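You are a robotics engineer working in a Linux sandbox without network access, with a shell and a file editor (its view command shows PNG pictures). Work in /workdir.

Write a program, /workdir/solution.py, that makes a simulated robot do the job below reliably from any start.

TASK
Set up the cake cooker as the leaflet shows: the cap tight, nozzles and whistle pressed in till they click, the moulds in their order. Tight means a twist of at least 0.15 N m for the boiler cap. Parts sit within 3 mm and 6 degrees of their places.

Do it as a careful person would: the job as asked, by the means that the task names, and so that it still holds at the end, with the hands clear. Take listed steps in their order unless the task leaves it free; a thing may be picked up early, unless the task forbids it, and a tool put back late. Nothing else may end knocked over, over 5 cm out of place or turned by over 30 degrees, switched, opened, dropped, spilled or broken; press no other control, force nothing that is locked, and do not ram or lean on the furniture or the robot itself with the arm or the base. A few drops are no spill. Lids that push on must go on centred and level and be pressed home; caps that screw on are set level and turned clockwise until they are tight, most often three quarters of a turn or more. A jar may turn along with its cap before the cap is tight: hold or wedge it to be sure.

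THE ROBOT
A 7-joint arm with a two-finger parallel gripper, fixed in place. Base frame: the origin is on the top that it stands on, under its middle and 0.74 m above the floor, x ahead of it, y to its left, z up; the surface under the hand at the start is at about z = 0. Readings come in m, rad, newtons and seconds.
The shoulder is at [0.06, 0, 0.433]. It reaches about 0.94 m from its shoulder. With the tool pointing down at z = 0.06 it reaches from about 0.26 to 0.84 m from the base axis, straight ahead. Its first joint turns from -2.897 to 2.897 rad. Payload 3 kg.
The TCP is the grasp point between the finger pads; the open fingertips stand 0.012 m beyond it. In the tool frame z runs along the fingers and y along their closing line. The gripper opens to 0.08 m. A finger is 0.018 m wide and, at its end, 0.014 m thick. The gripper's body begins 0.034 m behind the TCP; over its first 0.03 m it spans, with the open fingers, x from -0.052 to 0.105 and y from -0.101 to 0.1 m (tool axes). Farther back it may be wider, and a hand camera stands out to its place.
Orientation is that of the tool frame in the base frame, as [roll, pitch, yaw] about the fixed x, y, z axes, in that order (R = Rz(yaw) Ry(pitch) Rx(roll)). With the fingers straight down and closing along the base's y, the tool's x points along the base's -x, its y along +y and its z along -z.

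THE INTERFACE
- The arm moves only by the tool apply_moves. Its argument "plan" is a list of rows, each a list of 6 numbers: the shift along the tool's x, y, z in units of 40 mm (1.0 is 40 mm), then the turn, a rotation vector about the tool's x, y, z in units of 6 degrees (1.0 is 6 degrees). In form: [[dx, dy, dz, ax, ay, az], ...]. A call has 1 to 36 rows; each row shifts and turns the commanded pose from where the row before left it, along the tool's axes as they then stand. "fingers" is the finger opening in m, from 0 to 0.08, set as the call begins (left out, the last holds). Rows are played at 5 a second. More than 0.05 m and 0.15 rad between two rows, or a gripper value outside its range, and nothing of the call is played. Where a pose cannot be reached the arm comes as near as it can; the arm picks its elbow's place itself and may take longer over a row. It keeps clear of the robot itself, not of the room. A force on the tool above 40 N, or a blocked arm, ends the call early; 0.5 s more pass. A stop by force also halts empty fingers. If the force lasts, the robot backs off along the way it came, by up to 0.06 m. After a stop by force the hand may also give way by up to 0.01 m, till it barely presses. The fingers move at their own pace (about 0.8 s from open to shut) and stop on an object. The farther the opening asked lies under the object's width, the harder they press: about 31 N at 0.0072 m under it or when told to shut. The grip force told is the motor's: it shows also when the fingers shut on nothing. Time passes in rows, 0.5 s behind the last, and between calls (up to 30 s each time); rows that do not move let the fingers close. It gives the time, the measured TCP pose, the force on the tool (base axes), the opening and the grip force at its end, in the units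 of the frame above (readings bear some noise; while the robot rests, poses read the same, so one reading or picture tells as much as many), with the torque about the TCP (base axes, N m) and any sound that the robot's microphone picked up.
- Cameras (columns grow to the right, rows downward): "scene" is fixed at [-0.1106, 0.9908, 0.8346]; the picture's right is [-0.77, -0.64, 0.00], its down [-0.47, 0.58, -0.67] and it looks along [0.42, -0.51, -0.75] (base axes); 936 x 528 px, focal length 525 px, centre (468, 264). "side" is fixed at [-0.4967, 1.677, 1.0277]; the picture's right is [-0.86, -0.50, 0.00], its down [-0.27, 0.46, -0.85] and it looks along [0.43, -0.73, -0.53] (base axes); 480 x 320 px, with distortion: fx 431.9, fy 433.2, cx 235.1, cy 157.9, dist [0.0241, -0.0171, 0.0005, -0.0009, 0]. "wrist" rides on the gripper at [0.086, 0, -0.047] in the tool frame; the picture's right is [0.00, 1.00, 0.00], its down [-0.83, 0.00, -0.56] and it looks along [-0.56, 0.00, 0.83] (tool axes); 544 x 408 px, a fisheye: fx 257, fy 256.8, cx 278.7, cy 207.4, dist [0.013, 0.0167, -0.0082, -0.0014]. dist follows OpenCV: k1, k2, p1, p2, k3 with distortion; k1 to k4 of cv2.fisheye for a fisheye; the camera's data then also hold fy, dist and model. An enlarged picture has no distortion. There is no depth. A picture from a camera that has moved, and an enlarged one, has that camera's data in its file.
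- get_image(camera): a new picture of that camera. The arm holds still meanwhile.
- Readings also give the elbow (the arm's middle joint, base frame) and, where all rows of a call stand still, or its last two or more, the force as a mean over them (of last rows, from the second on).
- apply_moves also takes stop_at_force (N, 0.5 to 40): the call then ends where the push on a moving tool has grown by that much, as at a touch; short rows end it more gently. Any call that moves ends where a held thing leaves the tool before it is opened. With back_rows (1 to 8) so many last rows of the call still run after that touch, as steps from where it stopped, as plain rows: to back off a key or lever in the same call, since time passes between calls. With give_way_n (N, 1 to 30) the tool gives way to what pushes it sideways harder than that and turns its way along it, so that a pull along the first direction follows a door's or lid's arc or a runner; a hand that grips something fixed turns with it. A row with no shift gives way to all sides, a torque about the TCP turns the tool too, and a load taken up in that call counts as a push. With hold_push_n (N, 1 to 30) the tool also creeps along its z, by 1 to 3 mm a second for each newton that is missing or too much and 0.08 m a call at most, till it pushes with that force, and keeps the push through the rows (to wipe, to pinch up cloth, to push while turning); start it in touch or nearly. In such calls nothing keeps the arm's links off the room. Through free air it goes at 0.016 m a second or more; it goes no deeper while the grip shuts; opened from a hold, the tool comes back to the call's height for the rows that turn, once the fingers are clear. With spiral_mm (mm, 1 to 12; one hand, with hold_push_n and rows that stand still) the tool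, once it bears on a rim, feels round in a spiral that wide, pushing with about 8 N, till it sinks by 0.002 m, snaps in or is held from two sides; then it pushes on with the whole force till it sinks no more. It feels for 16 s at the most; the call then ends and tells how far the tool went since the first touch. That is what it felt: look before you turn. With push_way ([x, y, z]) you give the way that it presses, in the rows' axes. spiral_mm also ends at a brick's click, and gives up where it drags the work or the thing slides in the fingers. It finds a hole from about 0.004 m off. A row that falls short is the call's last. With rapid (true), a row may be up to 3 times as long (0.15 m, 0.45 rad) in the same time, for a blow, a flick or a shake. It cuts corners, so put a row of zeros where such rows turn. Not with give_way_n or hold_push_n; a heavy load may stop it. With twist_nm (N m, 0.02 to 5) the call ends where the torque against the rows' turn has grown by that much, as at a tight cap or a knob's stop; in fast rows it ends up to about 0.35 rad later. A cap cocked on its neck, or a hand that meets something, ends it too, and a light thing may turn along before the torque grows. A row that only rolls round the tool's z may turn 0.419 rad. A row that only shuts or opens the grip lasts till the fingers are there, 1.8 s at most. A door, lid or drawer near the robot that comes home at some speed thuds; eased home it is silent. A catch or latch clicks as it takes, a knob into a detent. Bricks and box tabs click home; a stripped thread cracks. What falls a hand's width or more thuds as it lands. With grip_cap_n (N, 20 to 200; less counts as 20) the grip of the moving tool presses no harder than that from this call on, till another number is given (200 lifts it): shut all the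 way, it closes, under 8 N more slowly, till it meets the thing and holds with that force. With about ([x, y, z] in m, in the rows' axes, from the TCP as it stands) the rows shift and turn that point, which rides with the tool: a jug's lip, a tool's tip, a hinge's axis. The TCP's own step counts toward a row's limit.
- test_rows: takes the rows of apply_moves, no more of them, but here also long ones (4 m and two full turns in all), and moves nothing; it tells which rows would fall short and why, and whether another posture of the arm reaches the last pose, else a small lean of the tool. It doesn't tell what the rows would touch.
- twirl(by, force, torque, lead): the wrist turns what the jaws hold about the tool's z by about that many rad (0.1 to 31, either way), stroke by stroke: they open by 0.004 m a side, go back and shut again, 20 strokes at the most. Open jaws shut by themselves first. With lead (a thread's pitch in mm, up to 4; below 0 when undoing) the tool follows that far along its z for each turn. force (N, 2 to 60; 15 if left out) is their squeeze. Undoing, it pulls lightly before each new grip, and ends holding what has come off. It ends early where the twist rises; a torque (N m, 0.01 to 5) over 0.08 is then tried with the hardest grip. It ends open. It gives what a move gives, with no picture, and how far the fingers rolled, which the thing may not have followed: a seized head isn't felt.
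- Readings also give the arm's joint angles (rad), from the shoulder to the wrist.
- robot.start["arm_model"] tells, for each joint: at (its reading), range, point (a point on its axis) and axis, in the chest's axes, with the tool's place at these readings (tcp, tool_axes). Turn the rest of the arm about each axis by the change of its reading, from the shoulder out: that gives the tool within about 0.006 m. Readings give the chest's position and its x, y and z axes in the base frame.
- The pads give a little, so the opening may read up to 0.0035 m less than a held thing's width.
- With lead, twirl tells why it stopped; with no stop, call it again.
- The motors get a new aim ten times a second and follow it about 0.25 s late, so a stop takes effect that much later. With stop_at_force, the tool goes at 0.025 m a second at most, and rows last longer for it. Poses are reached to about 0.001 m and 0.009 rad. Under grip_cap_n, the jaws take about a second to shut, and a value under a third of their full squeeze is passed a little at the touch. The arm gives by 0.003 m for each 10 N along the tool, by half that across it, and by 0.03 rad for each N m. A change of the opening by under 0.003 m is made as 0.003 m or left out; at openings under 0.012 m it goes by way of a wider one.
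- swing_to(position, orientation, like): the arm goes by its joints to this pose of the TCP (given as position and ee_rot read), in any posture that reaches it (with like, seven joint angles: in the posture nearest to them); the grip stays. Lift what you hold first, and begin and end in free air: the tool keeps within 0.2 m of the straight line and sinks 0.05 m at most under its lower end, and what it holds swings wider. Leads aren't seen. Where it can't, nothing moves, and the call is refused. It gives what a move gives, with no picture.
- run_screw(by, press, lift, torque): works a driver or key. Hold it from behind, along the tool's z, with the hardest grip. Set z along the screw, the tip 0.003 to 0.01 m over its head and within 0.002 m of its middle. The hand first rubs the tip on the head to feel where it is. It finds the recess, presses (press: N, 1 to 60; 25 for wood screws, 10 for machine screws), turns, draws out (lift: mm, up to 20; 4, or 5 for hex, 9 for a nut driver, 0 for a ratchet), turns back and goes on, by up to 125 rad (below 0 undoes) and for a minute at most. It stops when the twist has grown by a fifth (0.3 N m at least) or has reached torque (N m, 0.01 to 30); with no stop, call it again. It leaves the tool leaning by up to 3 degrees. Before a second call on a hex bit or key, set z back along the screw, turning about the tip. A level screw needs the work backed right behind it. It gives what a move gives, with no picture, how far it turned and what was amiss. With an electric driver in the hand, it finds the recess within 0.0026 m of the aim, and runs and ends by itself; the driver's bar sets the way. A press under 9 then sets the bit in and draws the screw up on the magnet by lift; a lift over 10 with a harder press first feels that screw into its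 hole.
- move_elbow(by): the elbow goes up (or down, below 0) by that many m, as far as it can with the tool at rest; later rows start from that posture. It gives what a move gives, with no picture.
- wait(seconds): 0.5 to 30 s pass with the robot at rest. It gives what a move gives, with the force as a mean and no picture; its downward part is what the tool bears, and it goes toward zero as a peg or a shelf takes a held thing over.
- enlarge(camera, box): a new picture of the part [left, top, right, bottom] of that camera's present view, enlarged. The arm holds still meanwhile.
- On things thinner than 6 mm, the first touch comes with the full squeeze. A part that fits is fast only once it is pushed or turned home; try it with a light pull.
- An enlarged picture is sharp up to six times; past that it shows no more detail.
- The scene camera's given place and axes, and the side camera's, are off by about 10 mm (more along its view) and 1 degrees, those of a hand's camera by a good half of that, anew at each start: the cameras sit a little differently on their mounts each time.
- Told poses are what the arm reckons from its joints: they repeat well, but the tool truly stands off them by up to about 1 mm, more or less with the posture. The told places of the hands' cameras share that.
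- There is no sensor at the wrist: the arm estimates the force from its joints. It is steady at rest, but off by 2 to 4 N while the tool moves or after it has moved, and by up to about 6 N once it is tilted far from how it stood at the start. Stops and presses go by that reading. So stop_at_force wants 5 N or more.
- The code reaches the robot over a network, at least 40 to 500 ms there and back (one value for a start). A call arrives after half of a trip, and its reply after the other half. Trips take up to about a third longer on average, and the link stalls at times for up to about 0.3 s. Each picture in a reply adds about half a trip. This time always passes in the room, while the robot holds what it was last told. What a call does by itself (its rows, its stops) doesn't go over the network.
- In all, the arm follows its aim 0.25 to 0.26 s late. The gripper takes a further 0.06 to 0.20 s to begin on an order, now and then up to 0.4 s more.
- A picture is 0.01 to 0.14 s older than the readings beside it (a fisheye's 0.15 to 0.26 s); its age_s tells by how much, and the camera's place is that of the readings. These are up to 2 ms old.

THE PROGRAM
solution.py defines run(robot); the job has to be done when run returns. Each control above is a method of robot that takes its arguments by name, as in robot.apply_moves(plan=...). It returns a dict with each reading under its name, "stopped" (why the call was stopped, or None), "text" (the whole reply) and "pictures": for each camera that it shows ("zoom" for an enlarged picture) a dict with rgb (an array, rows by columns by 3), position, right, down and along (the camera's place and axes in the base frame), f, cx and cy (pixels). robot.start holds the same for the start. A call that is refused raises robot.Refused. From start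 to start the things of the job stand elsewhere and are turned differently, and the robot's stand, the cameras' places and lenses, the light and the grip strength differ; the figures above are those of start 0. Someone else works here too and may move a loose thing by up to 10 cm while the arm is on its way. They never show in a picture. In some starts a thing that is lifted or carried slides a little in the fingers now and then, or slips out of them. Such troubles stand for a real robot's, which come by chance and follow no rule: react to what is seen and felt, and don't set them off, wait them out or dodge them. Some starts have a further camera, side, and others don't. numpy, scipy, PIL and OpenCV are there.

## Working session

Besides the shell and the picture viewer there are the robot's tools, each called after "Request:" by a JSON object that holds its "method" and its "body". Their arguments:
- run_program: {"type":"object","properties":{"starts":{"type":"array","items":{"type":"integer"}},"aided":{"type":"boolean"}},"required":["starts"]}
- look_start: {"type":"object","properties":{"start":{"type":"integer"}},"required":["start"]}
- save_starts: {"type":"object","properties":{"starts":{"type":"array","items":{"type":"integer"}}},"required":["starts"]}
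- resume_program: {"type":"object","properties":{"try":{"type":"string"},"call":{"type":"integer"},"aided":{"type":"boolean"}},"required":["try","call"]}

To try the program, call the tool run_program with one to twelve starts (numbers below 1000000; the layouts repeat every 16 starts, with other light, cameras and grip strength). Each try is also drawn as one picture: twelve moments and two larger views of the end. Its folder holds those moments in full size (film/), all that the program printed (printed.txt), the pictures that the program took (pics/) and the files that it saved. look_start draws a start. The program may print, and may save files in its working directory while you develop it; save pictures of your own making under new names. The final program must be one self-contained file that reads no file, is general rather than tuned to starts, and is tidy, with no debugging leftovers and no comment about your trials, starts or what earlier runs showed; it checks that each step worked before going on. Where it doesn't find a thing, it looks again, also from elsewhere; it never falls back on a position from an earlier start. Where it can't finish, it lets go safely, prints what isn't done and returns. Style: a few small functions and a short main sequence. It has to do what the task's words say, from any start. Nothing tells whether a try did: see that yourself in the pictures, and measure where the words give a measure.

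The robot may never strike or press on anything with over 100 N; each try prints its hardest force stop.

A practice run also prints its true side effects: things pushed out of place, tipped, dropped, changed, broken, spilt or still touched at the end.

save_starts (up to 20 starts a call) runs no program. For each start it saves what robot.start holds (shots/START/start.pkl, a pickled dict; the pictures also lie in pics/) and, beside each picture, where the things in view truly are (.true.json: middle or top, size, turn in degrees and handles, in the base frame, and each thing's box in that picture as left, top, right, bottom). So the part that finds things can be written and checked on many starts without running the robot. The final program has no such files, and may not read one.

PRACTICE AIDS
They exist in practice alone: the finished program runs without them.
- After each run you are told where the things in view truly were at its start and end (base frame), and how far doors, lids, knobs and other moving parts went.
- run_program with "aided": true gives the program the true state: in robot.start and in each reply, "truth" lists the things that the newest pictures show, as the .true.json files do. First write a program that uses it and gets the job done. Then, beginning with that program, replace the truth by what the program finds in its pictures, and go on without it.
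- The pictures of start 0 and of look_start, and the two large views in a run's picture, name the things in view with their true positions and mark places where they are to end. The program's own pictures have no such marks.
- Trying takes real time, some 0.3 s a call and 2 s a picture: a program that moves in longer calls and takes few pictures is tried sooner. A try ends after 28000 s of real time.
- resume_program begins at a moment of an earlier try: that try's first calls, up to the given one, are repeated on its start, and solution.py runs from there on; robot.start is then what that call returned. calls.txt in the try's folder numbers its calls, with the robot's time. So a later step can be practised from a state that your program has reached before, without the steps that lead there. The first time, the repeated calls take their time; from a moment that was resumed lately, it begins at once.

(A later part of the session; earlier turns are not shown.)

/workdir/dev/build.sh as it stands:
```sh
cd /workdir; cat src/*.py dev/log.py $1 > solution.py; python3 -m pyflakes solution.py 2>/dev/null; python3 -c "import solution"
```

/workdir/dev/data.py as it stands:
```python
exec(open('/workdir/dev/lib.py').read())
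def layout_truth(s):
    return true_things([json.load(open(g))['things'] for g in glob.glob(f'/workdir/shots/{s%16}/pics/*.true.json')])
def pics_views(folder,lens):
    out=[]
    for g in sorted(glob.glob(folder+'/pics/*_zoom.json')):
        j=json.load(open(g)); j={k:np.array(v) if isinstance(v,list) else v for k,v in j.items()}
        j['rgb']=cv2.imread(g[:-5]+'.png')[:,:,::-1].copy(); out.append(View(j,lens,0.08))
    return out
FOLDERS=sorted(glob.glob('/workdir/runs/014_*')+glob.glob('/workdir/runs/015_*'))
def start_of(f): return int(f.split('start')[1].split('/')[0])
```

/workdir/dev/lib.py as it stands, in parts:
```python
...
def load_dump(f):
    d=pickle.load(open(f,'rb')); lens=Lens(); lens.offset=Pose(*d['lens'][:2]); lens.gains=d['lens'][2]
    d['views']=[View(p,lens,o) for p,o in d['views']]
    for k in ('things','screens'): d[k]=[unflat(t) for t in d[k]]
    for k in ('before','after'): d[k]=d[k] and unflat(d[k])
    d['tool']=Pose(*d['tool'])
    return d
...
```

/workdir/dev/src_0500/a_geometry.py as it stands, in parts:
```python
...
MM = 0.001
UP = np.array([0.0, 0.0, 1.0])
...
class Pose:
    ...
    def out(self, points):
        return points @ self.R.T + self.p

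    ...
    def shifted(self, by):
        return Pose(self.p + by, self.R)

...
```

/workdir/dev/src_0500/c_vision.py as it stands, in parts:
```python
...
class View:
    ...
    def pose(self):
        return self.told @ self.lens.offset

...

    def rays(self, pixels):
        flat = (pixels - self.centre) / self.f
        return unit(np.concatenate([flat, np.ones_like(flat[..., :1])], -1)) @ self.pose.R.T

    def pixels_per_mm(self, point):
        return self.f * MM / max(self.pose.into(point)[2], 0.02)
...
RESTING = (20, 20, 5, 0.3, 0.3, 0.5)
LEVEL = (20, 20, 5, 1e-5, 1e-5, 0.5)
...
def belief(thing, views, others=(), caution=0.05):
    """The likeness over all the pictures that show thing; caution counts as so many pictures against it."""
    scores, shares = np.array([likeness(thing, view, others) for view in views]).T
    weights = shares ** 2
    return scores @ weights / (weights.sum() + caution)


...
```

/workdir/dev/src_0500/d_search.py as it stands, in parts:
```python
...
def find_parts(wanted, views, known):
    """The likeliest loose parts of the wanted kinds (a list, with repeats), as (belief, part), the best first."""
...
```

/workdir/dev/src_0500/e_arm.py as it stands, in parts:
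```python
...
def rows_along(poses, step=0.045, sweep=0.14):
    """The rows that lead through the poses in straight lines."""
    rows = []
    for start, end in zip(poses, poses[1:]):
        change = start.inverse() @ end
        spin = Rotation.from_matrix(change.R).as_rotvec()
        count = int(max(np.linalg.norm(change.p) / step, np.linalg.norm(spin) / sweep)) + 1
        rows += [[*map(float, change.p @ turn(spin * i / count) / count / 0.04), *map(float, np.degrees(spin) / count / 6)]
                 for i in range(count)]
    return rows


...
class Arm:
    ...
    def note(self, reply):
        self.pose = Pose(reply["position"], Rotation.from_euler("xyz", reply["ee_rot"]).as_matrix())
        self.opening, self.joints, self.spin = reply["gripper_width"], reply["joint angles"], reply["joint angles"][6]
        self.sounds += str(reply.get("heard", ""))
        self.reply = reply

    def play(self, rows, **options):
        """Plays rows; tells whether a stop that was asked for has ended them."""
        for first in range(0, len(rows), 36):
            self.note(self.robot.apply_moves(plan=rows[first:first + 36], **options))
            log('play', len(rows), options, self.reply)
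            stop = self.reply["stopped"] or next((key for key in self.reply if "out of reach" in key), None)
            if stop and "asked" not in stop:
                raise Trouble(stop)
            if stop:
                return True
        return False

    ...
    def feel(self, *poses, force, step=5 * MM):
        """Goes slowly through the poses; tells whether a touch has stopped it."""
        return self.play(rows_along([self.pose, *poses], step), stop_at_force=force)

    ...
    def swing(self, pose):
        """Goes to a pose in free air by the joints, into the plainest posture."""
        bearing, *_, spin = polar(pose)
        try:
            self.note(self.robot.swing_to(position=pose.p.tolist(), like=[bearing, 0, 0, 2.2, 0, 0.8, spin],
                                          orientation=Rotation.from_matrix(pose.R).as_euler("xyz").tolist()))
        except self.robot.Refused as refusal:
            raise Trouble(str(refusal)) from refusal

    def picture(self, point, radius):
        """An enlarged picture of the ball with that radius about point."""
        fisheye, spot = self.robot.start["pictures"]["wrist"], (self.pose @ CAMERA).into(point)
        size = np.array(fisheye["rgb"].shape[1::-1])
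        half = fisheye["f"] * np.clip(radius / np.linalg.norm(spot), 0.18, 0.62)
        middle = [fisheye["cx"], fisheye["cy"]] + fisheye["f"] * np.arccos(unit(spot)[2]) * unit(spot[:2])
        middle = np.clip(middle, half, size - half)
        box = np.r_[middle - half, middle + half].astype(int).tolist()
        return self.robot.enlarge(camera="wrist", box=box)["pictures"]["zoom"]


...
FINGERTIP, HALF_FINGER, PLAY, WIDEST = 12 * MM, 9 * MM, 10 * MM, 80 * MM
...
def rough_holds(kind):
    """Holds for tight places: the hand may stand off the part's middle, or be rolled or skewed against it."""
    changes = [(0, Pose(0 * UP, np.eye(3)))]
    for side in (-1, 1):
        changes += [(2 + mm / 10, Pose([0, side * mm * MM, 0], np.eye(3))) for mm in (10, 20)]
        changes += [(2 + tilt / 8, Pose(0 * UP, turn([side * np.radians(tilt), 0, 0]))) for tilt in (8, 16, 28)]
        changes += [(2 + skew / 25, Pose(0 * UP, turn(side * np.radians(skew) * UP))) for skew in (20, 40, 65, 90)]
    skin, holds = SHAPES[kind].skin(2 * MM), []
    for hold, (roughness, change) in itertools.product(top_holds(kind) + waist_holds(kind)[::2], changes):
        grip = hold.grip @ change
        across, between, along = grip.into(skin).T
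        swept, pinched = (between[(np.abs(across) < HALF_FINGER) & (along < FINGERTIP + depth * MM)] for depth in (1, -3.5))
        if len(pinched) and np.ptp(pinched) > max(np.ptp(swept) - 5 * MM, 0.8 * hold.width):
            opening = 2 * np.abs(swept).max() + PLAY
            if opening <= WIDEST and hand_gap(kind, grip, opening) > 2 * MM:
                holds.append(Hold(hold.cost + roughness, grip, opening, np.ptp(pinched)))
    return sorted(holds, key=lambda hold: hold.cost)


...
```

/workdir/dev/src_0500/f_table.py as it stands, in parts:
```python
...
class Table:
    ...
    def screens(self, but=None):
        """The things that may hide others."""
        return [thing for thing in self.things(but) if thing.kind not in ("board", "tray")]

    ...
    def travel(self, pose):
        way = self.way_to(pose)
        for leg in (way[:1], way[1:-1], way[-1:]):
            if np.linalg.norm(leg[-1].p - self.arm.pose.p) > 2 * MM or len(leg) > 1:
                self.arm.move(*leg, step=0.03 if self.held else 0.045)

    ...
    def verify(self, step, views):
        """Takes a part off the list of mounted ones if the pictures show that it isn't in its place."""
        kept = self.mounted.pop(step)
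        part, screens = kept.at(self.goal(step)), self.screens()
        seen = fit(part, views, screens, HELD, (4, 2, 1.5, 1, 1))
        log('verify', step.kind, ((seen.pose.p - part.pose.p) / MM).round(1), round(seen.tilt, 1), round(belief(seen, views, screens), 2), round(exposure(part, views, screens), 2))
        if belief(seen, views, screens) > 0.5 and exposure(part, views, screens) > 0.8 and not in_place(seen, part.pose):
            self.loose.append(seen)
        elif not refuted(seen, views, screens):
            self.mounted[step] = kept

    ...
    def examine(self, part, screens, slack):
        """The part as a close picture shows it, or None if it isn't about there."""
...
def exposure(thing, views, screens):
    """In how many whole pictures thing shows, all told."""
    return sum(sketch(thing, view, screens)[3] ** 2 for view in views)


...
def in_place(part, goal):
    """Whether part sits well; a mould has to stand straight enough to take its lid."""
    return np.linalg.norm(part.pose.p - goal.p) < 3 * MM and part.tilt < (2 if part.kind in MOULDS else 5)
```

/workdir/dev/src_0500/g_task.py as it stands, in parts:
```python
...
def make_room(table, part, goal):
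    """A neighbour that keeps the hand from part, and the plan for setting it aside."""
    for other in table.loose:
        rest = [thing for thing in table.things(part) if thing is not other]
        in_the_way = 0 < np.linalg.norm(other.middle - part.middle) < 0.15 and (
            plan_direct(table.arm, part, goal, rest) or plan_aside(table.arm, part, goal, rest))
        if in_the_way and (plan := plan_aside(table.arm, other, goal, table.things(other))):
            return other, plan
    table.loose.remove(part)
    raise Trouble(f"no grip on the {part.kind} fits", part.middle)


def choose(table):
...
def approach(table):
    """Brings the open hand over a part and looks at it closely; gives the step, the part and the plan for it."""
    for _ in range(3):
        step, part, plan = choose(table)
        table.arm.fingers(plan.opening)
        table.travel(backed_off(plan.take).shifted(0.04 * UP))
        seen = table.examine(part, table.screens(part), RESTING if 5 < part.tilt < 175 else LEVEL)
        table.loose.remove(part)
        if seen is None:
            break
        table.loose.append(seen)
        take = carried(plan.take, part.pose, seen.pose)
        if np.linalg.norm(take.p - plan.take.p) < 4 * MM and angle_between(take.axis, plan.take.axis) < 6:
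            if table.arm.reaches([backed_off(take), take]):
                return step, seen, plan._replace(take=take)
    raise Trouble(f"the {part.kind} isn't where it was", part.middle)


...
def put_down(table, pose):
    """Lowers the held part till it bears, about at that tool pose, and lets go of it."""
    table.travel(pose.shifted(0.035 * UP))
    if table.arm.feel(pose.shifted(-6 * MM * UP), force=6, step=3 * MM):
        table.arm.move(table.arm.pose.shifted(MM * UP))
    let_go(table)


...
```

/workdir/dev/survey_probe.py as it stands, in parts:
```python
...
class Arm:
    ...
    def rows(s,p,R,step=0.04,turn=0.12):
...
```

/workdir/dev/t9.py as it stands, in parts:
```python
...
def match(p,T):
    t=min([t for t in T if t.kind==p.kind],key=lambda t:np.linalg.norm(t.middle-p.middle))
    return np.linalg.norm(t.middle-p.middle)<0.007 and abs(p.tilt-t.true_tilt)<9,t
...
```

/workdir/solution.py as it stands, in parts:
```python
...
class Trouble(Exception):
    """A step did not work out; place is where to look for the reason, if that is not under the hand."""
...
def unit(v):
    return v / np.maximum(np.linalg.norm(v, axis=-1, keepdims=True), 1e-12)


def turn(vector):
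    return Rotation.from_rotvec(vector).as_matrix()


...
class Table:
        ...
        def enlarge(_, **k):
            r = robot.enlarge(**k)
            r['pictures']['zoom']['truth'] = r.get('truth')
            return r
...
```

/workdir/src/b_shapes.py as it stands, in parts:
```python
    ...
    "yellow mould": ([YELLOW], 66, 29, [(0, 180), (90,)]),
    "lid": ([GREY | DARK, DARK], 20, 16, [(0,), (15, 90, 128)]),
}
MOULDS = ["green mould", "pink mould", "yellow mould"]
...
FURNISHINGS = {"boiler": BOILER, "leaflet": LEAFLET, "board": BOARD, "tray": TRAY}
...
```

```bash
cd /workdir; sed -i 's/"lid": (\[GREY | DARK, DARK\], 20, 16/"lid": ([GREY | DARK], 20, 16/' src/b_shapes.py; n=$(grep -n "TROUBLE" runs/025_start195/log.txt | grep -n -i "force\|40" | head -1 | cut -d: -f2); grep -n TROUBLE runs/025_start195/log.txt | cut -c1-200 | head -30; sed -n "$((n-16)),$((n+14))p" runs/025_start195/log.txt | cut -c1-260
```

```text
57:   TROUBLE DROPPED cap [0.383 0.334 0.137] t 131.4
445:   TROUBLE DROPPED pink mould [0.238 0.311 0.247] t 721.5
476:   TROUBLE the pusher isn't where it was [0.314 0.326 0.229] t 775.5
496:   TROUBLE the pusher isn't where it was [0.314 0.325 0.229] t 812.6
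516:   TROUBLE the pusher isn't where it was [0.313 0.326 0.228] t 849.7
536:   TROUBLE the pusher isn't where it was [0.314 0.326 0.228] t 886.3
622:   TROUBLE no grip on the pink mould fits [0.237 0.236 0.221] t 1019.5
654:   TROUBLE stopped in row 4: the held thing left the tool; the commanded pose is now the measured one [0.33  0.525 0.078] t 1094.2
659:   TROUBLE stopped in row 2: the force on the tool passed its limit at 40 N (the readings are from after the stop); the commanded pose is now the measured one [0.452 0.199 0.068] t 1102.7
663:   TROUBLE stopped in row 2: the force on the tool passed its limit at 40 N (the readings are from after the stop); the commanded pose is now the measured one [0.451 0.198 0.068] t 1106.8
667:   TROUBLE stopped in row 2: the force on the tool passed its limit at 40 N (the readings are from after the stop); the commanded pose is now the measured one [0.452 0.198 0.068] t 1110.8
671:   TROUBLE stopped in row 2: the force on the tool passed its limit at 40 N (the readings are from after the stop); the commanded pose is now the measured one [0.452 0.199 0.068] t 1114.8
675:   TROUBLE stopped in row 2: the force on the tool passed its limit at 40 N (the readings are from after the stop); the commanded pose is now the measured one [0.452 0.198 0.068] t 1118.9
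679:   TROUBLE stopped in row 2: the force on the tool passed its limit at 40 N (the readings are from after the stop); the commanded pose is now the measured one [0.452 0.198 0.068] t 1122.9
683:   TROUBLE stopped in row 2: the force on the tool passed its limit at 40 N (the readings are from after the stop); the commanded pose is now the measured one [0.451 0.197 0.068] t 1127.0
687:   TROUBLE stopped in row 2: the force on the tool passed its limit at 40 N (the readings are from after the stop); the commanded pose is now the measured one [0.452 0.197 0.068] t 1131.0
691:   TROUBLE stopped in row 2: the force on the tool passed its limit at 40 N (the readings are from after the stop); the commanded pose is now the measured one [0.452 0.198 0.068] t 1135.0
695:   TROUBLE stopped in row 2: the force on the tool passed its limit at 40 N (the readings are from after the stop); the commanded pose is now the measured one [0.452 0.197 0.068] t 1139.0
699:   TROUBLE stopped in row 2: the force on the tool passed its limit at 40 N (the readings are from after the stop); the commanded pose is now the measured one [0.452 0.197 0.068] t 1143.1
      . t=1075.1 n=2  p=[0.4519, 0.199, 0.0531] F=[-0.1, -0.2, 1.3] T=[-0.09, -0.07, -0.11] w=0.08 q=[0.7, 0.6, -0.1, 2.4, 0.7, 0.1, -0.0] 
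      . t=1076.6 n=3  p=[0.4519, 0.199, 0.0524] F=[0.0, 2.8, 1.2] T=[-0.43, -0.19, 0.03] w=0.08 q=[0.7, 0.7, -0.1, 2.4, 0.7, 0.1, -0.0] 
      . t=1078.5 n=5 {'stop_at_force': 8} p=[0.4521, 0.1982, 0.0276] F=[-0.4, 0.8, 2.4] T=[-0.22, -0.2, -0.19] w=0.08 q=[0.7, 0.7, -0.1, 2.4, 0.7, 0.1, -0.1] 
      . t=1079.9 n=3  p=[0.452, 0.1978, 0.0272] F=[0.1, 2.1, 1.5] T=[-0.26, -0.08, -0.02] w=0.08 q=[0.7, 0.7, -0.1, 2.4, 0.7, 0.1, -0.1] 
      . t=1081.4 n=3  p=[0.4523, 0.1993, 0.0272] F=[-0.1, 1.3, 1.3] T=[-0.08, -0.15, -0.09] w=0.08 q=[0.7, 0.7, -0.1, 2.4, 0.7, 0.1, -0.1] 
      . t=1082.8 n=3  p=[0.4516, 0.1988, 0.0283] F=[-1.6, -0.1, 1.6] T=[-0.13, -0.21, -0.07] w=0.08 q=[0.7, 0.7, -0.1, 2.4, 0.7, 0.1, -0.1] 
      . t=1084.7 n=3 {'fingers': 0.0} p=[0.4516, 0.1988, 0.0284] F=[-1.6, 0.4, 1.3] T=[-0.12, -0.26, -0.09] w=0.067 q=[0.7, 0.7, -0.1, 2.4, 0.7, 0.1, -0.1] 
      . t=1086.5 n=4  p=[0.4514, 0.1992, 0.0578] F=[-0.1, 1.0, 1.0] T=[-0.3, -0.14, -0.19] w=0.067 q=[0.7, 0.6, -0.1, 2.4, 0.7, 0.1, -0.0] 
      . t=1087.9 n=2  p=[0.4523, 0.1991, 0.0751] F=[-1.5, -0.5, -0.6] T=[0.01, -0.23, -0.19] w=0.067 q=[0.8, 0.6, -0.2, 2.5, 0.7, 0.1, -0.0] 
      . t=1092.0 n=16  p=[0.3282, 0.524, 0.1409] F=[-0.2, 1.4, -0.6] T=[-0.16, -0.14, -0.02] w=0.067 q=[1.3, 0.7, -0.2, 1.9, 0.3, 0.8, 0.1] 
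      . t=1094.2 n=4  p=[0.3298, 0.525, 0.0783] F=[-2.7, -2.5, 9.9] T=[-0.21, -0.29, -0.22] w=0.0065 q=[1.2, 0.8, -0.2, 1.8, 0.3, 0.7, 0.1] {'stopped': 'stopped in row 4: the held thing left the tool; the commanded pose is '}
   TROUBLE stopped in row 4: the held thing left the tool; the commanded pose is now the measured one [0.33  0.525 0.078] t 1094.2
      . t=1095.5 n=2  p=[0.33, 0.5252, 0.0783] F=[-2.4, -2.1, 9.6] T=[-0.17, -0.32, -0.21] w=0.0065 q=[1.2, 0.8, -0.2, 1.8, 0.3, 0.7, 0.1] 
      . t=1097.3 n=4  p=[0.3297, 0.5236, 0.1371] F=[-1.9, 0.2, 0.6] T=[0.01, -0.38, -0.1] w=0.0062 q=[1.2, 0.7, -0.2, 1.9, 0.2, 0.8, 0.1] 
      . t=1101.4 n=16  p=[0.4517, 0.1986, 0.0745] F=[-0.7, 1.7, 0.4] T=[-0.24, -0.04, -0.23] w=0.0062 q=[0.8, 0.6, -0.2, 2.5, 0.7, 0.1, -0.0] 
      . t=1102.7 n=2  p=[0.4516, 0.1986, 0.0681] F=[-0.8, 2.4, 0.9] T=[-0.21, -0.15, -0.09] w=0.0062 q=[0.8, 0.6, -0.2, 2.4, 0.7, 0.1, -0.0] {'stopped': 'stopped in row 2: the force on the tool passed its limit at 40 N (the '}
   TROUBLE stopped in row 2: the force on the tool passed its limit at 40 N (the readings are from after the stop); the commanded pose is now the measured one [0.452 0.199 0.068] t 1102.7
      . t=1104.0 n=2  p=[0.4516, 0.1987, 0.0681] F=[-0.8, 2.1, 0.6] T=[-0.24, -0.14, -0.08] w=0.0062 q=[0.8, 0.6, -0.2, 2.4, 0.7, 0.1, -0.0] 
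      . t=1105.4 n=2  p=[0.4516, 0.1989, 0.0736] F=[-1.3, 2.7, -1.8] T=[-0.34, -0.31, -0.19] w=0.0062 q=[0.8, 0.6, -0.2, 2.5, 0.7, 0.1, -0.0] 
      . t=1106.8 n=2  p=[0.4514, 0.1985, 0.0682] F=[-1.7, 2.0, -0.2] T=[-0.28, -0.48, 0.09] w=0.0062 q=[0.8, 0.6, -0.2, 2.4, 0.7, 0.1, -0.0] {'stopped': 'stopped in row 2: the force on the tool passed its limit at 40 N (the '}
   TROUBLE stopped in row 2: the force on the tool passed its limit at 40 N (the readings are from after the stop); the commanded pose is now the measured one [0.451 0.198 0.068] t 1106.8
      . t=1108.0 n=2  p=[0.4515, 0.1985, 0.0682] F=[-1.9, 1.7, -0.3] T=[-0.29, -0.45, 0.09] w=0.0062 q=[0.8, 0.6, -0.2, 2.4, 0.7, 0.1, -0.0] 
      . t=1109.5 n=2  p=[0.4517, 0.1986, 0.0742] F=[-0.7, 0.5, -1.2] T=[-0.09, -0.15, -0.21] w=0.0062 q=[0.8, 0.6, -0.2, 2.5, 0.7, 0.1, -0.0] 
      . t=1110.8 n=2  p=[0.4516, 0.1983, 0.0681] F=[-1.6, 0.1, 1.9] T=[0.0, -0.38, -0.15] w=0.0062 q=[0.8, 0.6, -0.2, 2.4, 0.7, 0.1, -0.0] {'stopped': 'stopped in row 2: the force on the tool passed its limit at 40 N (the '}
   TROUBLE stopped in row 2: the force on the tool passed its limit at 40 N (the readings are from after the stop); the commanded pose is now the measured one [0.452 0.198 0.068] t 1110.8
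      . t=1112.1 n=2  p=[0.4516, 0.1985, 0.0681] F=[-2.2, -0.6, 1.3] T=[-0.06, -0.38, -0.16] w=0.0062 q=[0.8, 0.6, -0.2, 2.4, 0.7, 0.1, -0.0] 
      . t=1113.6 n=2  p=[0.451, 0.1986, 0.0743] F=[-1.6, 2.6, -1.7] T=[-0.29, -0.3, -0.17] w=0.0062 q=[0.8, 0.6, -0.2, 2.5, 0.7, 0.1, -0.0] 
      . t=1114.8 n=2  p=[0.4517, 0.199, 0.0682] F=[-0.8, 0.7, 1.8] T=[-0.33, -0.19, -0.05] w=0.0062 q=[0.8, 0.6, -0.2, 2.4, 0.7, 0.1, -0.0] {'stopped': 'stopped in row 2: the force on the tool passed its limit at 40 N (the '}
   TROUBLE stopped in row 2: the force on the tool passed its limit at 40 N (the readings are from after the stop); the commanded pose is now the measured one [0.452 0.199 0.068] t 1114.8
      . t=1116.1 n=2  p=[0.4518, 0.1993, 0.0682] F=[-1.0, 0.9, 1.5] T=[-0.34, -0.19, -0.05] w=0.0062 q=[0.8, 0.6, -0.2, 2.4, 0.7, 0.1, -0.0] 
      . t=1117.6 n=2  p=[0.4518, 0.1994, 0.0737] F=[-1.4, 1.5, -1.5] T=[-0.02, -0.3, -0.22] w=0.0062 q=[0.8, 0.6, -0.2, 2.5, 0.7, 0.1, -0.0] 
```

```bash
cd /workdir; sed -n 445,625p runs/025_start195/log.txt | grep -v '^      \.' | cut -c1-200
```

```text
   TROUBLE DROPPED pink mould [0.238 0.311 0.247] t 721.5
   look about [0.238 0.311 0.247]
   boiler [-0.81  0.28 -0.  ] 0.75
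   verify pusher [-0.   3.   6.2] 1.3 0.26 2.58
   verify green mould [ 0.2  0.2 -0.2] 0.2 0.93 3.0
   dump 47 stock
   found pink mould [0.4513 0.1986 0.02  ] 90 0.74 False
   found pusher [0.3135 0.3264 0.1258] 0 0.51 False
   LACKING ['pusher']
   look about [0.314 0.326 0.126]
   boiler [0.03 0.34 0.  ] 0.8
   verify green mould [-0.2  0.2  0.3] 0.2 0.89 3.0
   dump 48 stock
   found pusher [0.3136 0.3262 0.1268] 0 0.5 True
   STEP pusher t 766.2 cpu 68
   plan pusher False 0.05 [0.91 0.41 0.16 0.17 0.04 1.36] [0.89 0.41 0.16 0.17 0.04 1.36] 0.036 top_holds
   dump 49 examine
   examine pusher [0.6  0.17 0.42] tilt 0.0 0.0 belief 0.32
   TROUBLE the pusher isn't where it was [0.314 0.326 0.229] t 775.5
   look about [0.314 0.326 0.127]
   boiler [-0.1  -0.14  0.  ] 0.8
   verify green mould [-0.1  0.1  0.5] 0.2 0.89 3.0
   dump 50 stock
   found pusher [0.3134 0.326  0.1267] 0 0.48 True
   STEP pusher t 795.8 cpu 74
   plan pusher False 0.06 [0.91 0.41 0.16 0.17 0.04 1.37] [0.89 0.41 0.16 0.16 0.07 1.18] 0.036 top_holds
   dump 51 examine
   examine pusher [0.11 0.12 0.61] tilt 0.0 0.0 belief 0.3
   TROUBLE the pusher isn't where it was [0.314 0.325 0.229] t 812.6
   look about [0.313 0.326 0.127]
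   boiler [ 0.14 -0.    0.  ] 0.81
   verify green mould [-0.3  0.3  0.4] 0.4 0.89 3.0
   dump 52 stock
   found pusher [0.3135 0.3261 0.1266] 0 0.5 True
   STEP pusher t 833.2 cpu 80
   plan pusher False 0.06 [0.91 0.41 0.16 0.17 0.04 1.37] [0.89 0.41 0.16 0.16 0.07 1.18] 0.036 top_holds
   dump 53 examine
   examine pusher [-0.13  0.26  1.12] tilt 0.0 0.0 belief 0.29
   TROUBLE the pusher isn't where it was [0.313 0.326 0.228] t 849.7
   look about [0.313 0.326 0.127]
   boiler [-0.18  0.19 -0.  ] 0.8
   verify green mould [-0.2  0.3  0.1] 0.2 0.89 3.0
   dump 54 stock
   found pusher [0.3134 0.326  0.1266] 0 0.47 True
   STEP pusher t 870.0 cpu 85
   plan pusher False 0.05 [0.91 0.41 0.16 0.17 0.04 1.36] [0.89 0.41 0.16 0.17 0.04 1.36] 0.036 top_holds
   dump 55 examine
   examine pusher [0.35 0.57 0.74] tilt 0.0 0.0 belief 0.3
   TROUBLE the pusher isn't where it was [0.314 0.326 0.228] t 886.3
   look about [0.313 0.326 0.127]
   boiler [-0.  -0.2  0. ] 0.81
   verify green mould [-0.1  0.1  0.5] 0.2 0.9 3.0
   dump 56 stock
   found pusher [0.3133 0.3261 0.1269] 0 0.48 True
   STEP pusher t 907.7 cpu 91
   plan pusher False 0.06 [0.91 0.41 0.16 0.17 0.03 1.37] [0.89 0.41 0.16 0.16 0.07 1.18] 0.036 top_holds
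   dump 57 examine
   examine pusher [ 0.46  0.13 -0.22] tilt 0.0 0.0 belief 0.36
   dump 58 examine
   examine pusher [ 1.15 -4.97  0.8 ] tilt 0.2 9.3 belief 0.81
   dump 59 boiler
   boiler [0.13 0.05 0.  ] 0.73
   dump 60 examine
   examine pusher [ 0.17 -0.59  0.11] tilt 0.2 0.2 belief 0.79
   dump 61 boiler
   boiler [-0.02 -0.39  0.  ] 0.74
   lowered True [-0.2 -0.1 -0.1]
   dump 62 examine
   examine pusher [-0.33  0.38 -0.31] tilt 0.0 0.2 belief 0.8
   STEP pink mould t 955.2 cpu 94
   untwist [ 1.9 -0.8 -1.   2.6 -0.4  1.   1.5] [0.313 0.31  0.399]
   plan yellow mould False 0.62 [0.73 0.47 0.06 0.05 0.34 0.16] [ 0.93  0.29  0.16 -0.12  0.33 -0.35] 0.05 top_holds
   dump 63 examine
   examine yellow mould [1.04 1.54 0.52] tilt 0.0 0.0 belief 0.9
   dump 64 examine
   examine yellow mould [-0.39  0.44  0.19] tilt 0.3 0.1 belief 0.87
   dump 65 boiler
   boiler [0.93 0.63 0.  ] 0.59
   dump 66 examine
   examine yellow mould [ 0.15 -0.35  0.06] tilt 0.1 0.1 belief 0.89
   dump 67 boiler
   boiler [0.11 0.07 0.  ] 0.64
   lowered True [ 0.  -0.9  0.2]
   dump 68 examine
   examine yellow mould [-0.17 -0.52  0.56] tilt 0.0 0.1 belief 0.88
   STEP pink mould t 1019.5 cpu 107
   TROUBLE no grip on the pink mould fits [0.237 0.236 0.221] t 1019.5
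```

```bash
cd /workdir; python3 - <<'E'
p='src/g_task.py'; s=open(p).read()
s=s.replace("""        seen = table.examine(part, table.screens(part), RESTING if 5 < part.tilt < 175 else LEVEL)
        table.loose.remove(part)
""","""        table.loose.remove(part)
        seen = None if 5 < part.tilt < 175 else table.examine(part, table.screens(), LEVEL)
        seen = seen or table.examine(part, table.screens(), RESTING)
""")
s=s.replace("""    table.travel(pose.shifted(0.035 * UP))
    if table.arm.feel(pose.shifted(-6 * MM * UP), force=6, step=3 * MM):""","""    table.travel(pose.shifted(0.075 * UP))
    if table.arm.feel(pose.shifted(-6 * MM * UP), force=6, step=3 * MM):""")
open(p,'w').write(s)
E
grep -n "examine" src/*.py; sh dev/build.sh; cat dev/sum.sh; cat dev/post.py | head -40
```

```text
src/f_table.py:209:    def examine(self, part, screens, slack):
src/f_table.py:214:        save('examine', self, [view], part, seen, screens)
src/f_table.py:215:        log('examine', part.kind, ((seen.middle - part.middle) / MM).round(2), 'tilt', round(part.tilt, 1), round(seen.tilt, 1), 'belief', round(belief(seen, [view], screens), 2))
src/g_task.py:50:        seen = None if 5 < part.tilt < 175 else table.examine(part, table.screens(), LEVEL)
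src/g_task.py:51:        seen = seen or table.examine(part, table.screens(), RESTING)
src/g_task.py:108:    seen = table.examine(table.held.at(arm.pose @ table.held.pose), [], HELD)
src/g_task.py:172:    seen = table.examine(part.at(table.goal(step)), table.screens(), HELD)
# summary of a run folder prefix
for d in /workdir/runs/$1_*; do echo "== $d $(grep -c . $d/log.txt) $(tail -1 $d/printed.txt | cut -c1-80)"; grep -E "TROUBLE|refuted|LACKING|plan [a-z ]* True|plan [a-z ]* False ([3-9]|[1-9][0-9])\.|hardest press|thud|crack" $d/log.txt | cut -c1-${2:-170} | awk '/hardest press/{if(h++)next} {print}' | head -${3:-14}; done
import re,sys,glob,ast,numpy as np
for d in sorted(glob.glob('/workdir/runs/%s_*'%sys.argv[1])):
    last=None; out=[]; mx=np.zeros(7); 
    for l in open(d+'/log.txt'):
        m=re.search(r'q=(\[[^\]]*\])',l)
        if m: last=np.array(ast.literal_eval(m.group(1))); mx=np.maximum(mx,abs(last))
        if 'STEP' in l: out.append('%.1f/%.1f'%(last[1],last[2]))
    print(d[-12:],' '.join(out),'| max',mx[:5])
```

```bash
cd /workdir; cat > dev/final.py <<'E'
# builds the tidy solution.py: src without its logging lines
import glob,re
src=''.join(open(f).read() for f in sorted(glob.glob('/workdir/src/*.py')))
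keep=[l for l in src.split('\n') if not re.match(r"\s*(log\(|save\(|(for|if) .*: log\(|find_parts\.candidates)",l)]
open('/workdir/solution.py','w').write('\n'.join(keep))
E
python3 dev/final.py; python3 -m pyflakes solution.py; python3 -c "import solution"; grep -n "log(\|save(" solution.py; awk 'length>120{print FILENAME": "FNR": "length}' solution.py; wc -l solution.py; python3 - <<'E'
import ast,re,collections
s=open('/workdir/solution.py').read(); t=ast.parse(s)
names=collections.Counter(re.findall(r'[A-Za-z_]\w*',s))
for n in ast.walk(t):
    if isinstance(n,(ast.FunctionDef,ast.ClassDef)) and names[n.name]<2: print('unused',n.name)
    if isinstance(n,ast.Name) and isinstance(n.ctx,ast.Store) and names[n.id]<2: print('unused',n.id)
    if isinstance(n,ast.Attribute) and isinstance(n.ctx,ast.Store) and names[n.attr]<2: print('unused attr',n.attr)
print(sorted([(n.end_lineno-n.lineno+1,n.name) for n in ast.walk(t) if isinstance(n,ast.FunctionDef)])[-12:])
E
```

```text
498:        logs = np.log(self.smooth + 20)
solution.py: 844: 123
solution.py: 1087: 124
solution.py: 1386: 121
1701 solution.py
unused __matmul__
unused rays
[(18, 'choose'), (18, 'find_furnishing'), (18, 'find_parts'), (18, 'spots_of_colour'), (19, 'assemble'), (19, 'search'), (20, 'calibrate'), (20, 'plan_aside'), (22, 'first_look'), (24, 'colours'), (24, 'tighten'), (25, 'put_in_place')]
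python3.13: No module named pyflakes
```

```bash
cd /workdir; for d in runs/01[7-9]_* runs/02[0-5]_*; do [ -f $d/log.txt ] && grep -E "isn't where it was" $d/log.txt | head -1 | sed "s|^|$d|" | cut -c1-130; done; for d in runs/02[2-5]_*; do echo $d $(grep -m1 " lens " $d/log.txt); done
```

```text
runs/020_start110   TROUBLE the whistle isn't where it was [0.323 0.474 0.09 ] t 302.5
runs/020_start111   TROUBLE the whistle isn't where it was [0.302 0.556 0.09 ] t 997.2
runs/020_start124   TROUBLE the cap isn't where it was [0.476 0.023 0.088] t 141.1
runs/023_start173   TROUBLE the nozzle isn't where it was [0.228 0.716 0.104] t 404.6
runs/024_start163   TROUBLE the yellow mould isn't where it was [0.409 0.31  0.123] t 599.3
runs/025_start195   TROUBLE the pusher isn't where it was [0.314 0.326 0.229] t 775.5
runs/025_start206   TROUBLE the cap isn't where it was [0.399 0.28  0.085] t 321.5
runs/025_start208   TROUBLE the boiler isn't where it was [0.314 0.331 0.156] t 122.1
runs/022_start142 lens [-1.6 -1.4 -6.3] [-0.12 0.24 0.67] [0.3203 0.2092 0. ]
runs/022_start143 lens [-0.5 1.5 -4.6] [-0.58 0.34 0.17] [0.2872 0.3196 0. ]
runs/022_start145 lens [-5. -3.3 -4.2] [0.09 0.23 0.12] [0.2796 0.3227 0. ]
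runs/022_start151 lens [-2.3 -0.1 0.2] [ 0.12 0.27 -0.21] [0.2701 0.3106 0. ]
runs/022_start152 lens [-1.9 2.4 -2.3] [0.03 0.22 0.39] [0.2737 0.2644 0. ]
runs/022_start156 lens [-0.7 -3.6 -2.3] [-0.14 0.45 0.16] [ 0.3496 -0.0587 0. ]
runs/023_start161 lens [ 0.6 -0.2 12.7] [-0.31 -0.27 -0.3 ] [0.2794 0.323 0. ]
runs/023_start163 lens [-2.2 0.6 0.9] [0.93 0.13 0.08] [0.2706 0.3104 0. ]
runs/023_start165 lens [2.5 2.7 2.9] [-0.3 -0.4 0.25] [0.2754 0.3074 0. ]
runs/023_start170 lens [6.2 1.2 0.4] [-0.04 -0.11 -0.7 ] [0.3169 0.2113 0. ]
runs/023_start171 lens [ 0.9 2. -5.4] [-1.06 0.35 0.79] [0.2701 0.3098 0. ]
runs/023_start173 lens [-1.5 0.1 -3.5] [-0.19 0.04 0.17] [0.2696 0.3098 0. ]
runs/024_start163 lens [-1.9 0.3 0.8] [0.89 0.09 0.04] [0.2706 0.3102 0. ]
runs/024_start170 lens [6.5 1.4 0.3] [ 0. -0.15 -0.74] [0.3168 0.2112 0. ]
runs/024_start176 lens [ 1.2 -4.3 -4.6] [-0.04 0.43 0.07] [0.2707 0.41 0. ]
runs/024_start178 lens [-3.6 -0.4 -3.1] [-0.04 0.28 0.56] [0.2918 0.3679 0. ]
runs/024_start180 lens [3.2 6.1 6.1] [-0.71 0.58 0.8 ] [0.2788 0.2973 0. ]
runs/024_start182 lens [ 2.4 -1.6 -0.2] [-0.18 0.04 -0.13] [0.2731 0.254 0. ]
runs/025_start195 lens [ 2.3 3.2 -8.6] [ 0.46 -0.89 -0.36] [0.2695 0.3098 0. ]
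runs/025_start197 lens [ 3. 2.1 10.3] [-0.09 -0.23 -0.02] [0.2756 0.3064 0. ]
runs/025_start200 lens [0.8 1.7 0.9] [-0.41 -0. -0.07] [0.2745 0.2643 0. ]
runs/025_start204 lens [ -3.2 -5.5 -17.6] [-0.19 -0.17 0.5 ] [ 0.3501 -0.0579 0. ]
runs/025_start206 lens [ -1.3 0.7 -15.9] [ 0.31 -0.15 -0.77] [0.3206 0.2088 0. ]
runs/025_start208 lens [-4.8 -4.2 1. ] [-0.32 0.12 0.24] [0.2709 0.411 0. ]
```

```bash
cd /workdir; cat > dev/moves.py <<'E'
import glob,pickle,numpy as np,sys,os
RIG=('cake boiler','nozzle board','mould tray','cake cooker leaflet')
for d in sorted(g for a in sys.argv[1:] for g in glob.glob('/workdir/runs/'+a)):
    seen={}; out=[]; first={}
    for f in sorted(glob.glob(d+'/d0*.pkl')):
        D=pickle.load(open(f,'rb'))
        for i,(p,o) in enumerate(D['views']):
            for t in p.get('truth') or []:
                c=np.array(t['centre'])
                if t['name'] in RIG:
                    if t['name'] in seen and np.linalg.norm(seen[t['name']]-c)>0.004: out.append(f"{t['name']} {os.path.basename(f)[:-4]}/v{i} {(c-seen[t['name']]).round(3)}")
                    seen[t['name']]=c
                elif 'd001' in f and t['name'] not in ('steam nozzle','mould lid'):
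                    if t['name'] in first and np.linalg.norm(first[t['name']]-c)>0.004: out.append(f"FIRST {t['name']} v{i}")
                    first[t['name']]=c
    if out: print(d[-12:],out)
E
python3 dev/moves.py '01[7-9]_*' '02*'; du -sh runs; df -h /workdir | tail -1
```

```text
019_start105 ['nozzle board d039_stock/v0 [0.003 0.003 0.   ]', 'nozzle board d045_stock/v0 [0.004 0.002 0.   ]', 'nozzle board d047_stock/v0 [0.004 0.005 0.   ]']
020_start111 ['nozzle board d022_stock/v0 [ 0.013 -0.004  0.   ]']
021_start110 ['nozzle board d018_stock/v0 [ 0.013 -0.005  0.   ]']
021_start130 ['mould tray d066_stock/v0 [0.01  0.007 0.   ]']
025_start208 ['cake boiler d002_examine/v0 [-0.075 -0.02   0.   ]']
9.7G	runs
/dev/vda        252G   12G   70G  14% /
```

```bash
cd /workdir; python3 - <<'E'
def rep(p,a,b):
    s=open(p).read(); assert a in s,(p,a); open(p,'w').write(s.replace(a,b))
rep('src/c_vision.py','''    def rays(self, pixels):
        flat = (pixels - self.centre) / self.f
        return unit(np.concatenate([flat, np.ones_like(flat[..., :1])], -1)) @ self.pose.R.T

''','')
rep('src/e_arm.py','''        rows += [[*map(float, change.p @ turn(spin * i / count) / count / 0.04), *map(float, np.degrees(spin) / count / 6)]
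                 for i in range(count)]
''','''        rows += [(np.r_[change.p @ turn(spin * i / count) / 0.04, np.degrees(spin) / 6] / count).tolist()
                 for i in range(count)]
''')
rep('src/e_arm.py','''        swept, pinched = (between[(np.abs(across) < HALF_FINGER) & (along < FINGERTIP + depth * MM)] for depth in (1, -3.5))
''','''        swept, pinched = (between[(np.abs(across) < HALF_FINGER) & (along < FINGERTIP + depth * MM)]
                          for depth in (1, -3.5))
''')
rep('src/f_table.py','''        if belief(seen, views, screens) > 0.5 and exposure(part, views, screens) > 0.8 and not in_place(seen, part.pose):
''','''        plainly_seen = belief(seen, views, screens) > 0.5 and exposure(part, views, screens) > 0.8
        if plainly_seen and not in_place(seen, part.pose):
''')
rep('src/e_arm.py','''    def play(self, rows, **options):
        """Plays rows; tells whether a stop that was asked for has ended them."""
        for first in range(0, len(rows), 36):
            self.note(self.robot.apply_moves(plan=rows[first:first + 36], **options))
''','''    def call(self, control, **arguments):
        try:
            return control(**arguments)
        except self.robot.Refused as refusal:
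            raise Trouble(str(refusal)) from refusal

    def play(self, rows, **options):
        """Plays rows; tells whether a stop that was asked for has ended them."""
        for first in range(0, len(rows), 36):
            self.note(self.call(self.robot.apply_moves, plan=rows[first:first + 36], **options))
''')
rep('src/e_arm.py','''        try:
            self.note(self.robot.swing_to(position=pose.p.tolist(), like=[bearing, 0, 0, 2.2, 0, 0.8, spin],
                                          orientation=Rotation.from_matrix(pose.R).as_euler("xyz").tolist()))
        except self.robot.Refused as refusal:
            raise Trouble(str(refusal)) from refusal
''','''        self.note(self.call(self.robot.swing_to, position=pose.p.tolist(), like=[bearing, 0, 0, 2.2, 0, 0.8, spin],
                            orientation=Rotation.from_matrix(pose.R).as_euler("xyz").tolist()))
''')
rep('src/e_arm.py','''return self.robot.enlarge(camera="wrist", box=box)["pictures"]["zoom"]''','''return self.call(self.robot.enlarge, camera="wrist", box=box)["pictures"]["zoom"]''')
E
grep -n "rays" dev/*.py src/*.py | head; python3 dev/final.py; awk 'length>120{print FILENAME": "FNR": "length}' solution.py; sh dev/build.sh; OMP_NUM_THREADS=1 python3 dev/t5.py '02[2-5]_*/d001_stock.pkl' | cut -c1-200
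```

```text
022_start142/d001 9s ok=12 noz0.68 whi0.80 gre0.81 | | false yel0.69 t180 d0 cap0.59 t180 d0
022_start143/d001 9s ok=12 pin0.76 noz0.76 noz0.82 | | false yel0.62 t180 d0 cap0.55 t180 d0
022_start145/d001 11s ok=12 noz0.71 noz0.80 cap0.83 | | false yel0.68 t180 d1 cap0.54 t180 d2
022_start151/d001 11s ok=12 pus0.65 noz0.71 pin0.77 | | false yel0.67 t180 d1 cap0.59 t180 d1
022_start152/d001 9s ok=12 noz0.61 noz0.62 noz0.63 | | false cap0.50 t180 d1 gre0.47 t180 d1
022_start156/d001 11s ok=12 noz0.61 pin0.71 noz0.74 | | false yel0.69 t180 d1 cap0.55 t180 d1
023_start161/d001 8s ok=12 noz0.70 noz0.75 cap0.75 | | false yel0.68 t180 d1 yel0.61 t180 d2
023_start163/d001 9s ok=12 noz0.77 pin0.78 pus0.80 | | false yel0.66 t180 d1 cap0.56 t180 d1
023_start165/d001 9s ok=12 noz0.66 noz0.70 pin0.79 | | false yel0.73 t180 d1 cap0.60 t180 d1
023_start170/d001 8s ok=12 whi0.69 noz0.76 lid0.78 | | false yel0.65 t180 d0 cap0.52 t180 d1
023_start171/d001 9s ok=12 noz0.63 noz0.71 lid0.72 | | false yel0.60 t180 d1 cap0.55 t180 d1
023_start173/d001 8s ok=12 noz0.60 noz0.71 cap0.72 | | false yel0.67 t180 d1 gre0.50 t180 d1
024_start163/d001 9s ok=12 noz0.73 pin0.77 noz0.79 | | false yel0.64 t180 d1 cap0.56 t180 d1
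024_start170/d001 9s ok=12 whi0.74 noz0.76 pus0.78 | | false yel0.64 t180 d0 cap0.51 t180 d0
024_start176/d001 10s ok=12 noz0.74 cap0.78 lid0.79 | | false yel0.58 t180 d1 cap0.55 t180 d1
024_start178/d001 16s ok=12 noz0.41 noz0.65 noz0.73 | | false yel0.63 t180 d1 cap0.51 t180 d1
024_start180/d001 9s ok=12 noz0.65 noz0.67 lid0.72 | | false yel0.68 t180 d2 cap0.52 t180 d3
024_start182/d001 9s ok=12 whi0.74 pus0.76 noz0.78 | | false yel0.67 t180 d1 cap0.52 t180 d1
025_start195/d001 9s ok=12 noz0.77 pin0.77 lid0.78 | | false yel0.68 t180 d1 cap0.55 t180 d1
025_start197/d001 8s ok=12 noz0.76 noz0.76 pin0.77 | | false yel0.66 t180 d1 cap0.59 t180 d1
025_start200/d001 7s ok=12 noz0.69 noz0.78 noz0.78 | | false cap0.55 t180 d1 gre0.50 t180 d1
025_start204/d001 16s ok=12 noz0.54 noz0.71 whi0.72 | | false yel0.61 t180 d1 cap0.51 t180 d1
025_start206/d001 9s ok=12 noz0.63 whi0.74 cap0.77 | | false yel0.63 t180 d1 cap0.57 t180 d1
025_start208/d001 9s ok=12 lid0.81 cap0.81 lid0.82 | | false yel0.57 t180 d1 cap0.54 t180 d2
```

```bash
cd /workdir; cat > dev/t11.py <<'E'
exec(open('/workdir/dev/data.py').read())
import multiprocessing
cv2.setNumThreads(1)
def job(f):
    d=load_dump(f); F=[t for t in d['things'] if t.kind in FURNISHINGS]; out=f[14:-10]
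    R=find_parts(MOULDS+['cap'],d['views'],F)
    for s,p in R:
        o=max([c for c,q in find_parts.candidates if q.kind==p.kind and abs(q.tilt-p.tilt)>150 and np.linalg.norm(q.middle-p.middle)<0.01]+[0])
        if p.kind in('yellow mould','cap') or s-o<0.15: out+=f'  {p.kind[:3]} t{p.tilt:.0f} {s:.2f} margin {s-o:.2f}'
    return out
files=[g for a in sys.argv[1:] for g in sorted(glob.glob('/workdir/runs/'+a))]
with multiprocessing.Pool(2) as p:
    for l in p.imap(job,files): print(l,flush=True)
E
OMP_NUM_THREADS=1 python3 dev/t11.py '01[789]_*/d001_stock.pkl' '02[0-5]_*/d001_stock.pkl' | awk '{print}' | sort -k6,6n | cut -c1-120
```

```text
019_start109/d001  yel t0 0.87 margin 0.15  cap t0 0.75 margin 0.27
019_start103/d001  yel t0 0.88 margin 0.17  cap t0 0.83 margin 0.22
024_start180/d001  yel t0 0.85 margin 0.17  cap t0 0.77 margin 0.26
017_start71/d001  yel t0 0.86 margin 0.18  cap t0 0.81 margin 0.24
018_start87/d001  yel t0 0.86 margin 0.18  cap t0 0.85 margin 0.27
019_start106/d001  yel t0 0.87 margin 0.18  cap t0 0.84 margin 0.31
021_start110/d001  yel t0 0.88 margin 0.18  cap t0 0.73 margin 0.16
021_start115/d001  yel t0 0.87 margin 0.18  cap t0 0.83 margin 0.27
022_start156/d001  yel t0 0.87 margin 0.18  cap t0 0.78 margin 0.23
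025_start195/d001  yel t0 0.86 margin 0.18  cap t0 0.84 margin 0.29
020_start115/d001  yel t0 0.87 margin 0.19  cap t0 0.83 margin 0.26
023_start165/d001  yel t0 0.91 margin 0.19  cap t0 0.84 margin 0.24
018_start86/d001  yel t0 0.89 margin 0.20  cap t0 0.86 margin 0.30
021_start120/d001  yel t0 0.86 margin 0.20  cap t0 0.82 margin 0.31
021_start133/d001  yel t0 0.90 margin 0.20  cap t0 0.81 margin 0.22
023_start161/d001  yel t0 0.88 margin 0.20  cap t0 0.75 margin 0.19
017_start69/d001  yel t0 0.91 margin 0.21  cap t0 0.85 margin 0.27
017_start76/d001  yel t0 0.87 margin 0.21  cap t0 0.79 margin 0.25
019_start100/d001  yel t0 0.89 margin 0.21  cap t0 0.80 margin 0.31
020_start120/d001  yel t0 0.89 margin 0.21  cap t0 0.80 margin 0.28
022_start142/d001  yel t0 0.90 margin 0.21  cap t0 0.83 margin 0.24
022_start143/d001  yel t0 0.83 margin 0.21  cap t0 0.82 margin 0.27
022_start145/d001  yel t0 0.88 margin 0.21  cap t0 0.83 margin 0.28
022_start151/d001  yel t0 0.87 margin 0.21  cap t0 0.87 margin 0.28
023_start171/d001  yel t0 0.81 margin 0.21  cap t0 0.80 margin 0.25
024_start182/d001  yel t0 0.88 margin 0.21  cap t0 0.84 margin 0.32
020_start110/d001  yel t0 0.87 margin 0.22  cap t0 0.74 margin 0.17
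023_start163/d001  yel t0 0.88 margin 0.22  cap t0 0.82 margin 0.26
023_start170/d001  yel t0 0.88 margin 0.22  cap t0 0.80 margin 0.28
023_start173/d001  yel t0 0.88 margin 0.22  cap t0 0.72 margin 0.24
024_start178/d001  yel t0 0.85 margin 0.22  cap t0 0.76 margin 0.25
018_start89/d001  yel t0 0.87 margin 0.23  cap t0 0.81 margin 0.28
019_start105/d001  yel t0 0.89 margin 0.23  cap t0 0.82 margin 0.24
020_start113/d001  yel t0 0.88 margin 0.23  cap t0 0.85 margin 0.30
017_start66/d001  yel t0 0.86 margin 0.24  cap t0 0.79 margin 0.28
018_start88/d001  yel t0 0.88 margin 0.24  cap t0 0.82 margin 0.30
019_start97/d001  yel t0 0.87 margin 0.24  cap t0 0.75 margin 0.22
024_start163/d001  yel t0 0.88 margin 0.24  cap t0 0.82 margin 0.26
024_start170/d001  yel t0 0.88 margin 0.24  cap t0 0.82 margin 0.31
024_start176/d001  yel t0 0.83 margin 0.25  cap t0 0.78 margin 0.23
025_start197/d001  yel t0 0.91 margin 0.25  cap t0 0.82 margin 0.23
025_start204/d001  yel t0 0.87 margin 0.25  cap t0 0.79 margin 0.27
025_start206/d001  yel t0 0.88 margin 0.25  cap t0 0.77 margin 0.20
025_start208/d001  yel t0 0.82 margin 0.25  cap t0 0.81 margin 0.27
017_start67/d001  yel t0 0.86 margin 0.26  cap t0 0.79 margin 0.27
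018_start80/d001  yel t0 0.82 margin 0.26  cap t0 0.75 margin 0.23
021_start128/d001  yel t0 0.77 margin 0.26  cap t0 0.59 margin 0.14
017_start75/d001  yel t0 0.80 margin 0.28  cap t0 0.73 margin 0.20
020_start124/d001  cap t0 0.84 margin 0.28  yel t0 0.81 margin 0.24
021_start130/d001  yel t0 0.86 margin 0.28  cap t0 0.77 margin 0.25
020_start111/d001  cap t0 0.85 margin 0.30  yel t0 0.85 margin 0.27
018_start82/d001  yel t0 0.88 margin 0.41  cap t0 0.86 margin 0.30
022_start152/d001  yel t0 0.86 margin 0.60  cap t0 0.77 margin 0.27
025_start200/d001  yel t0 0.88 margin 0.67  cap t0 0.86 margin 0.30
```

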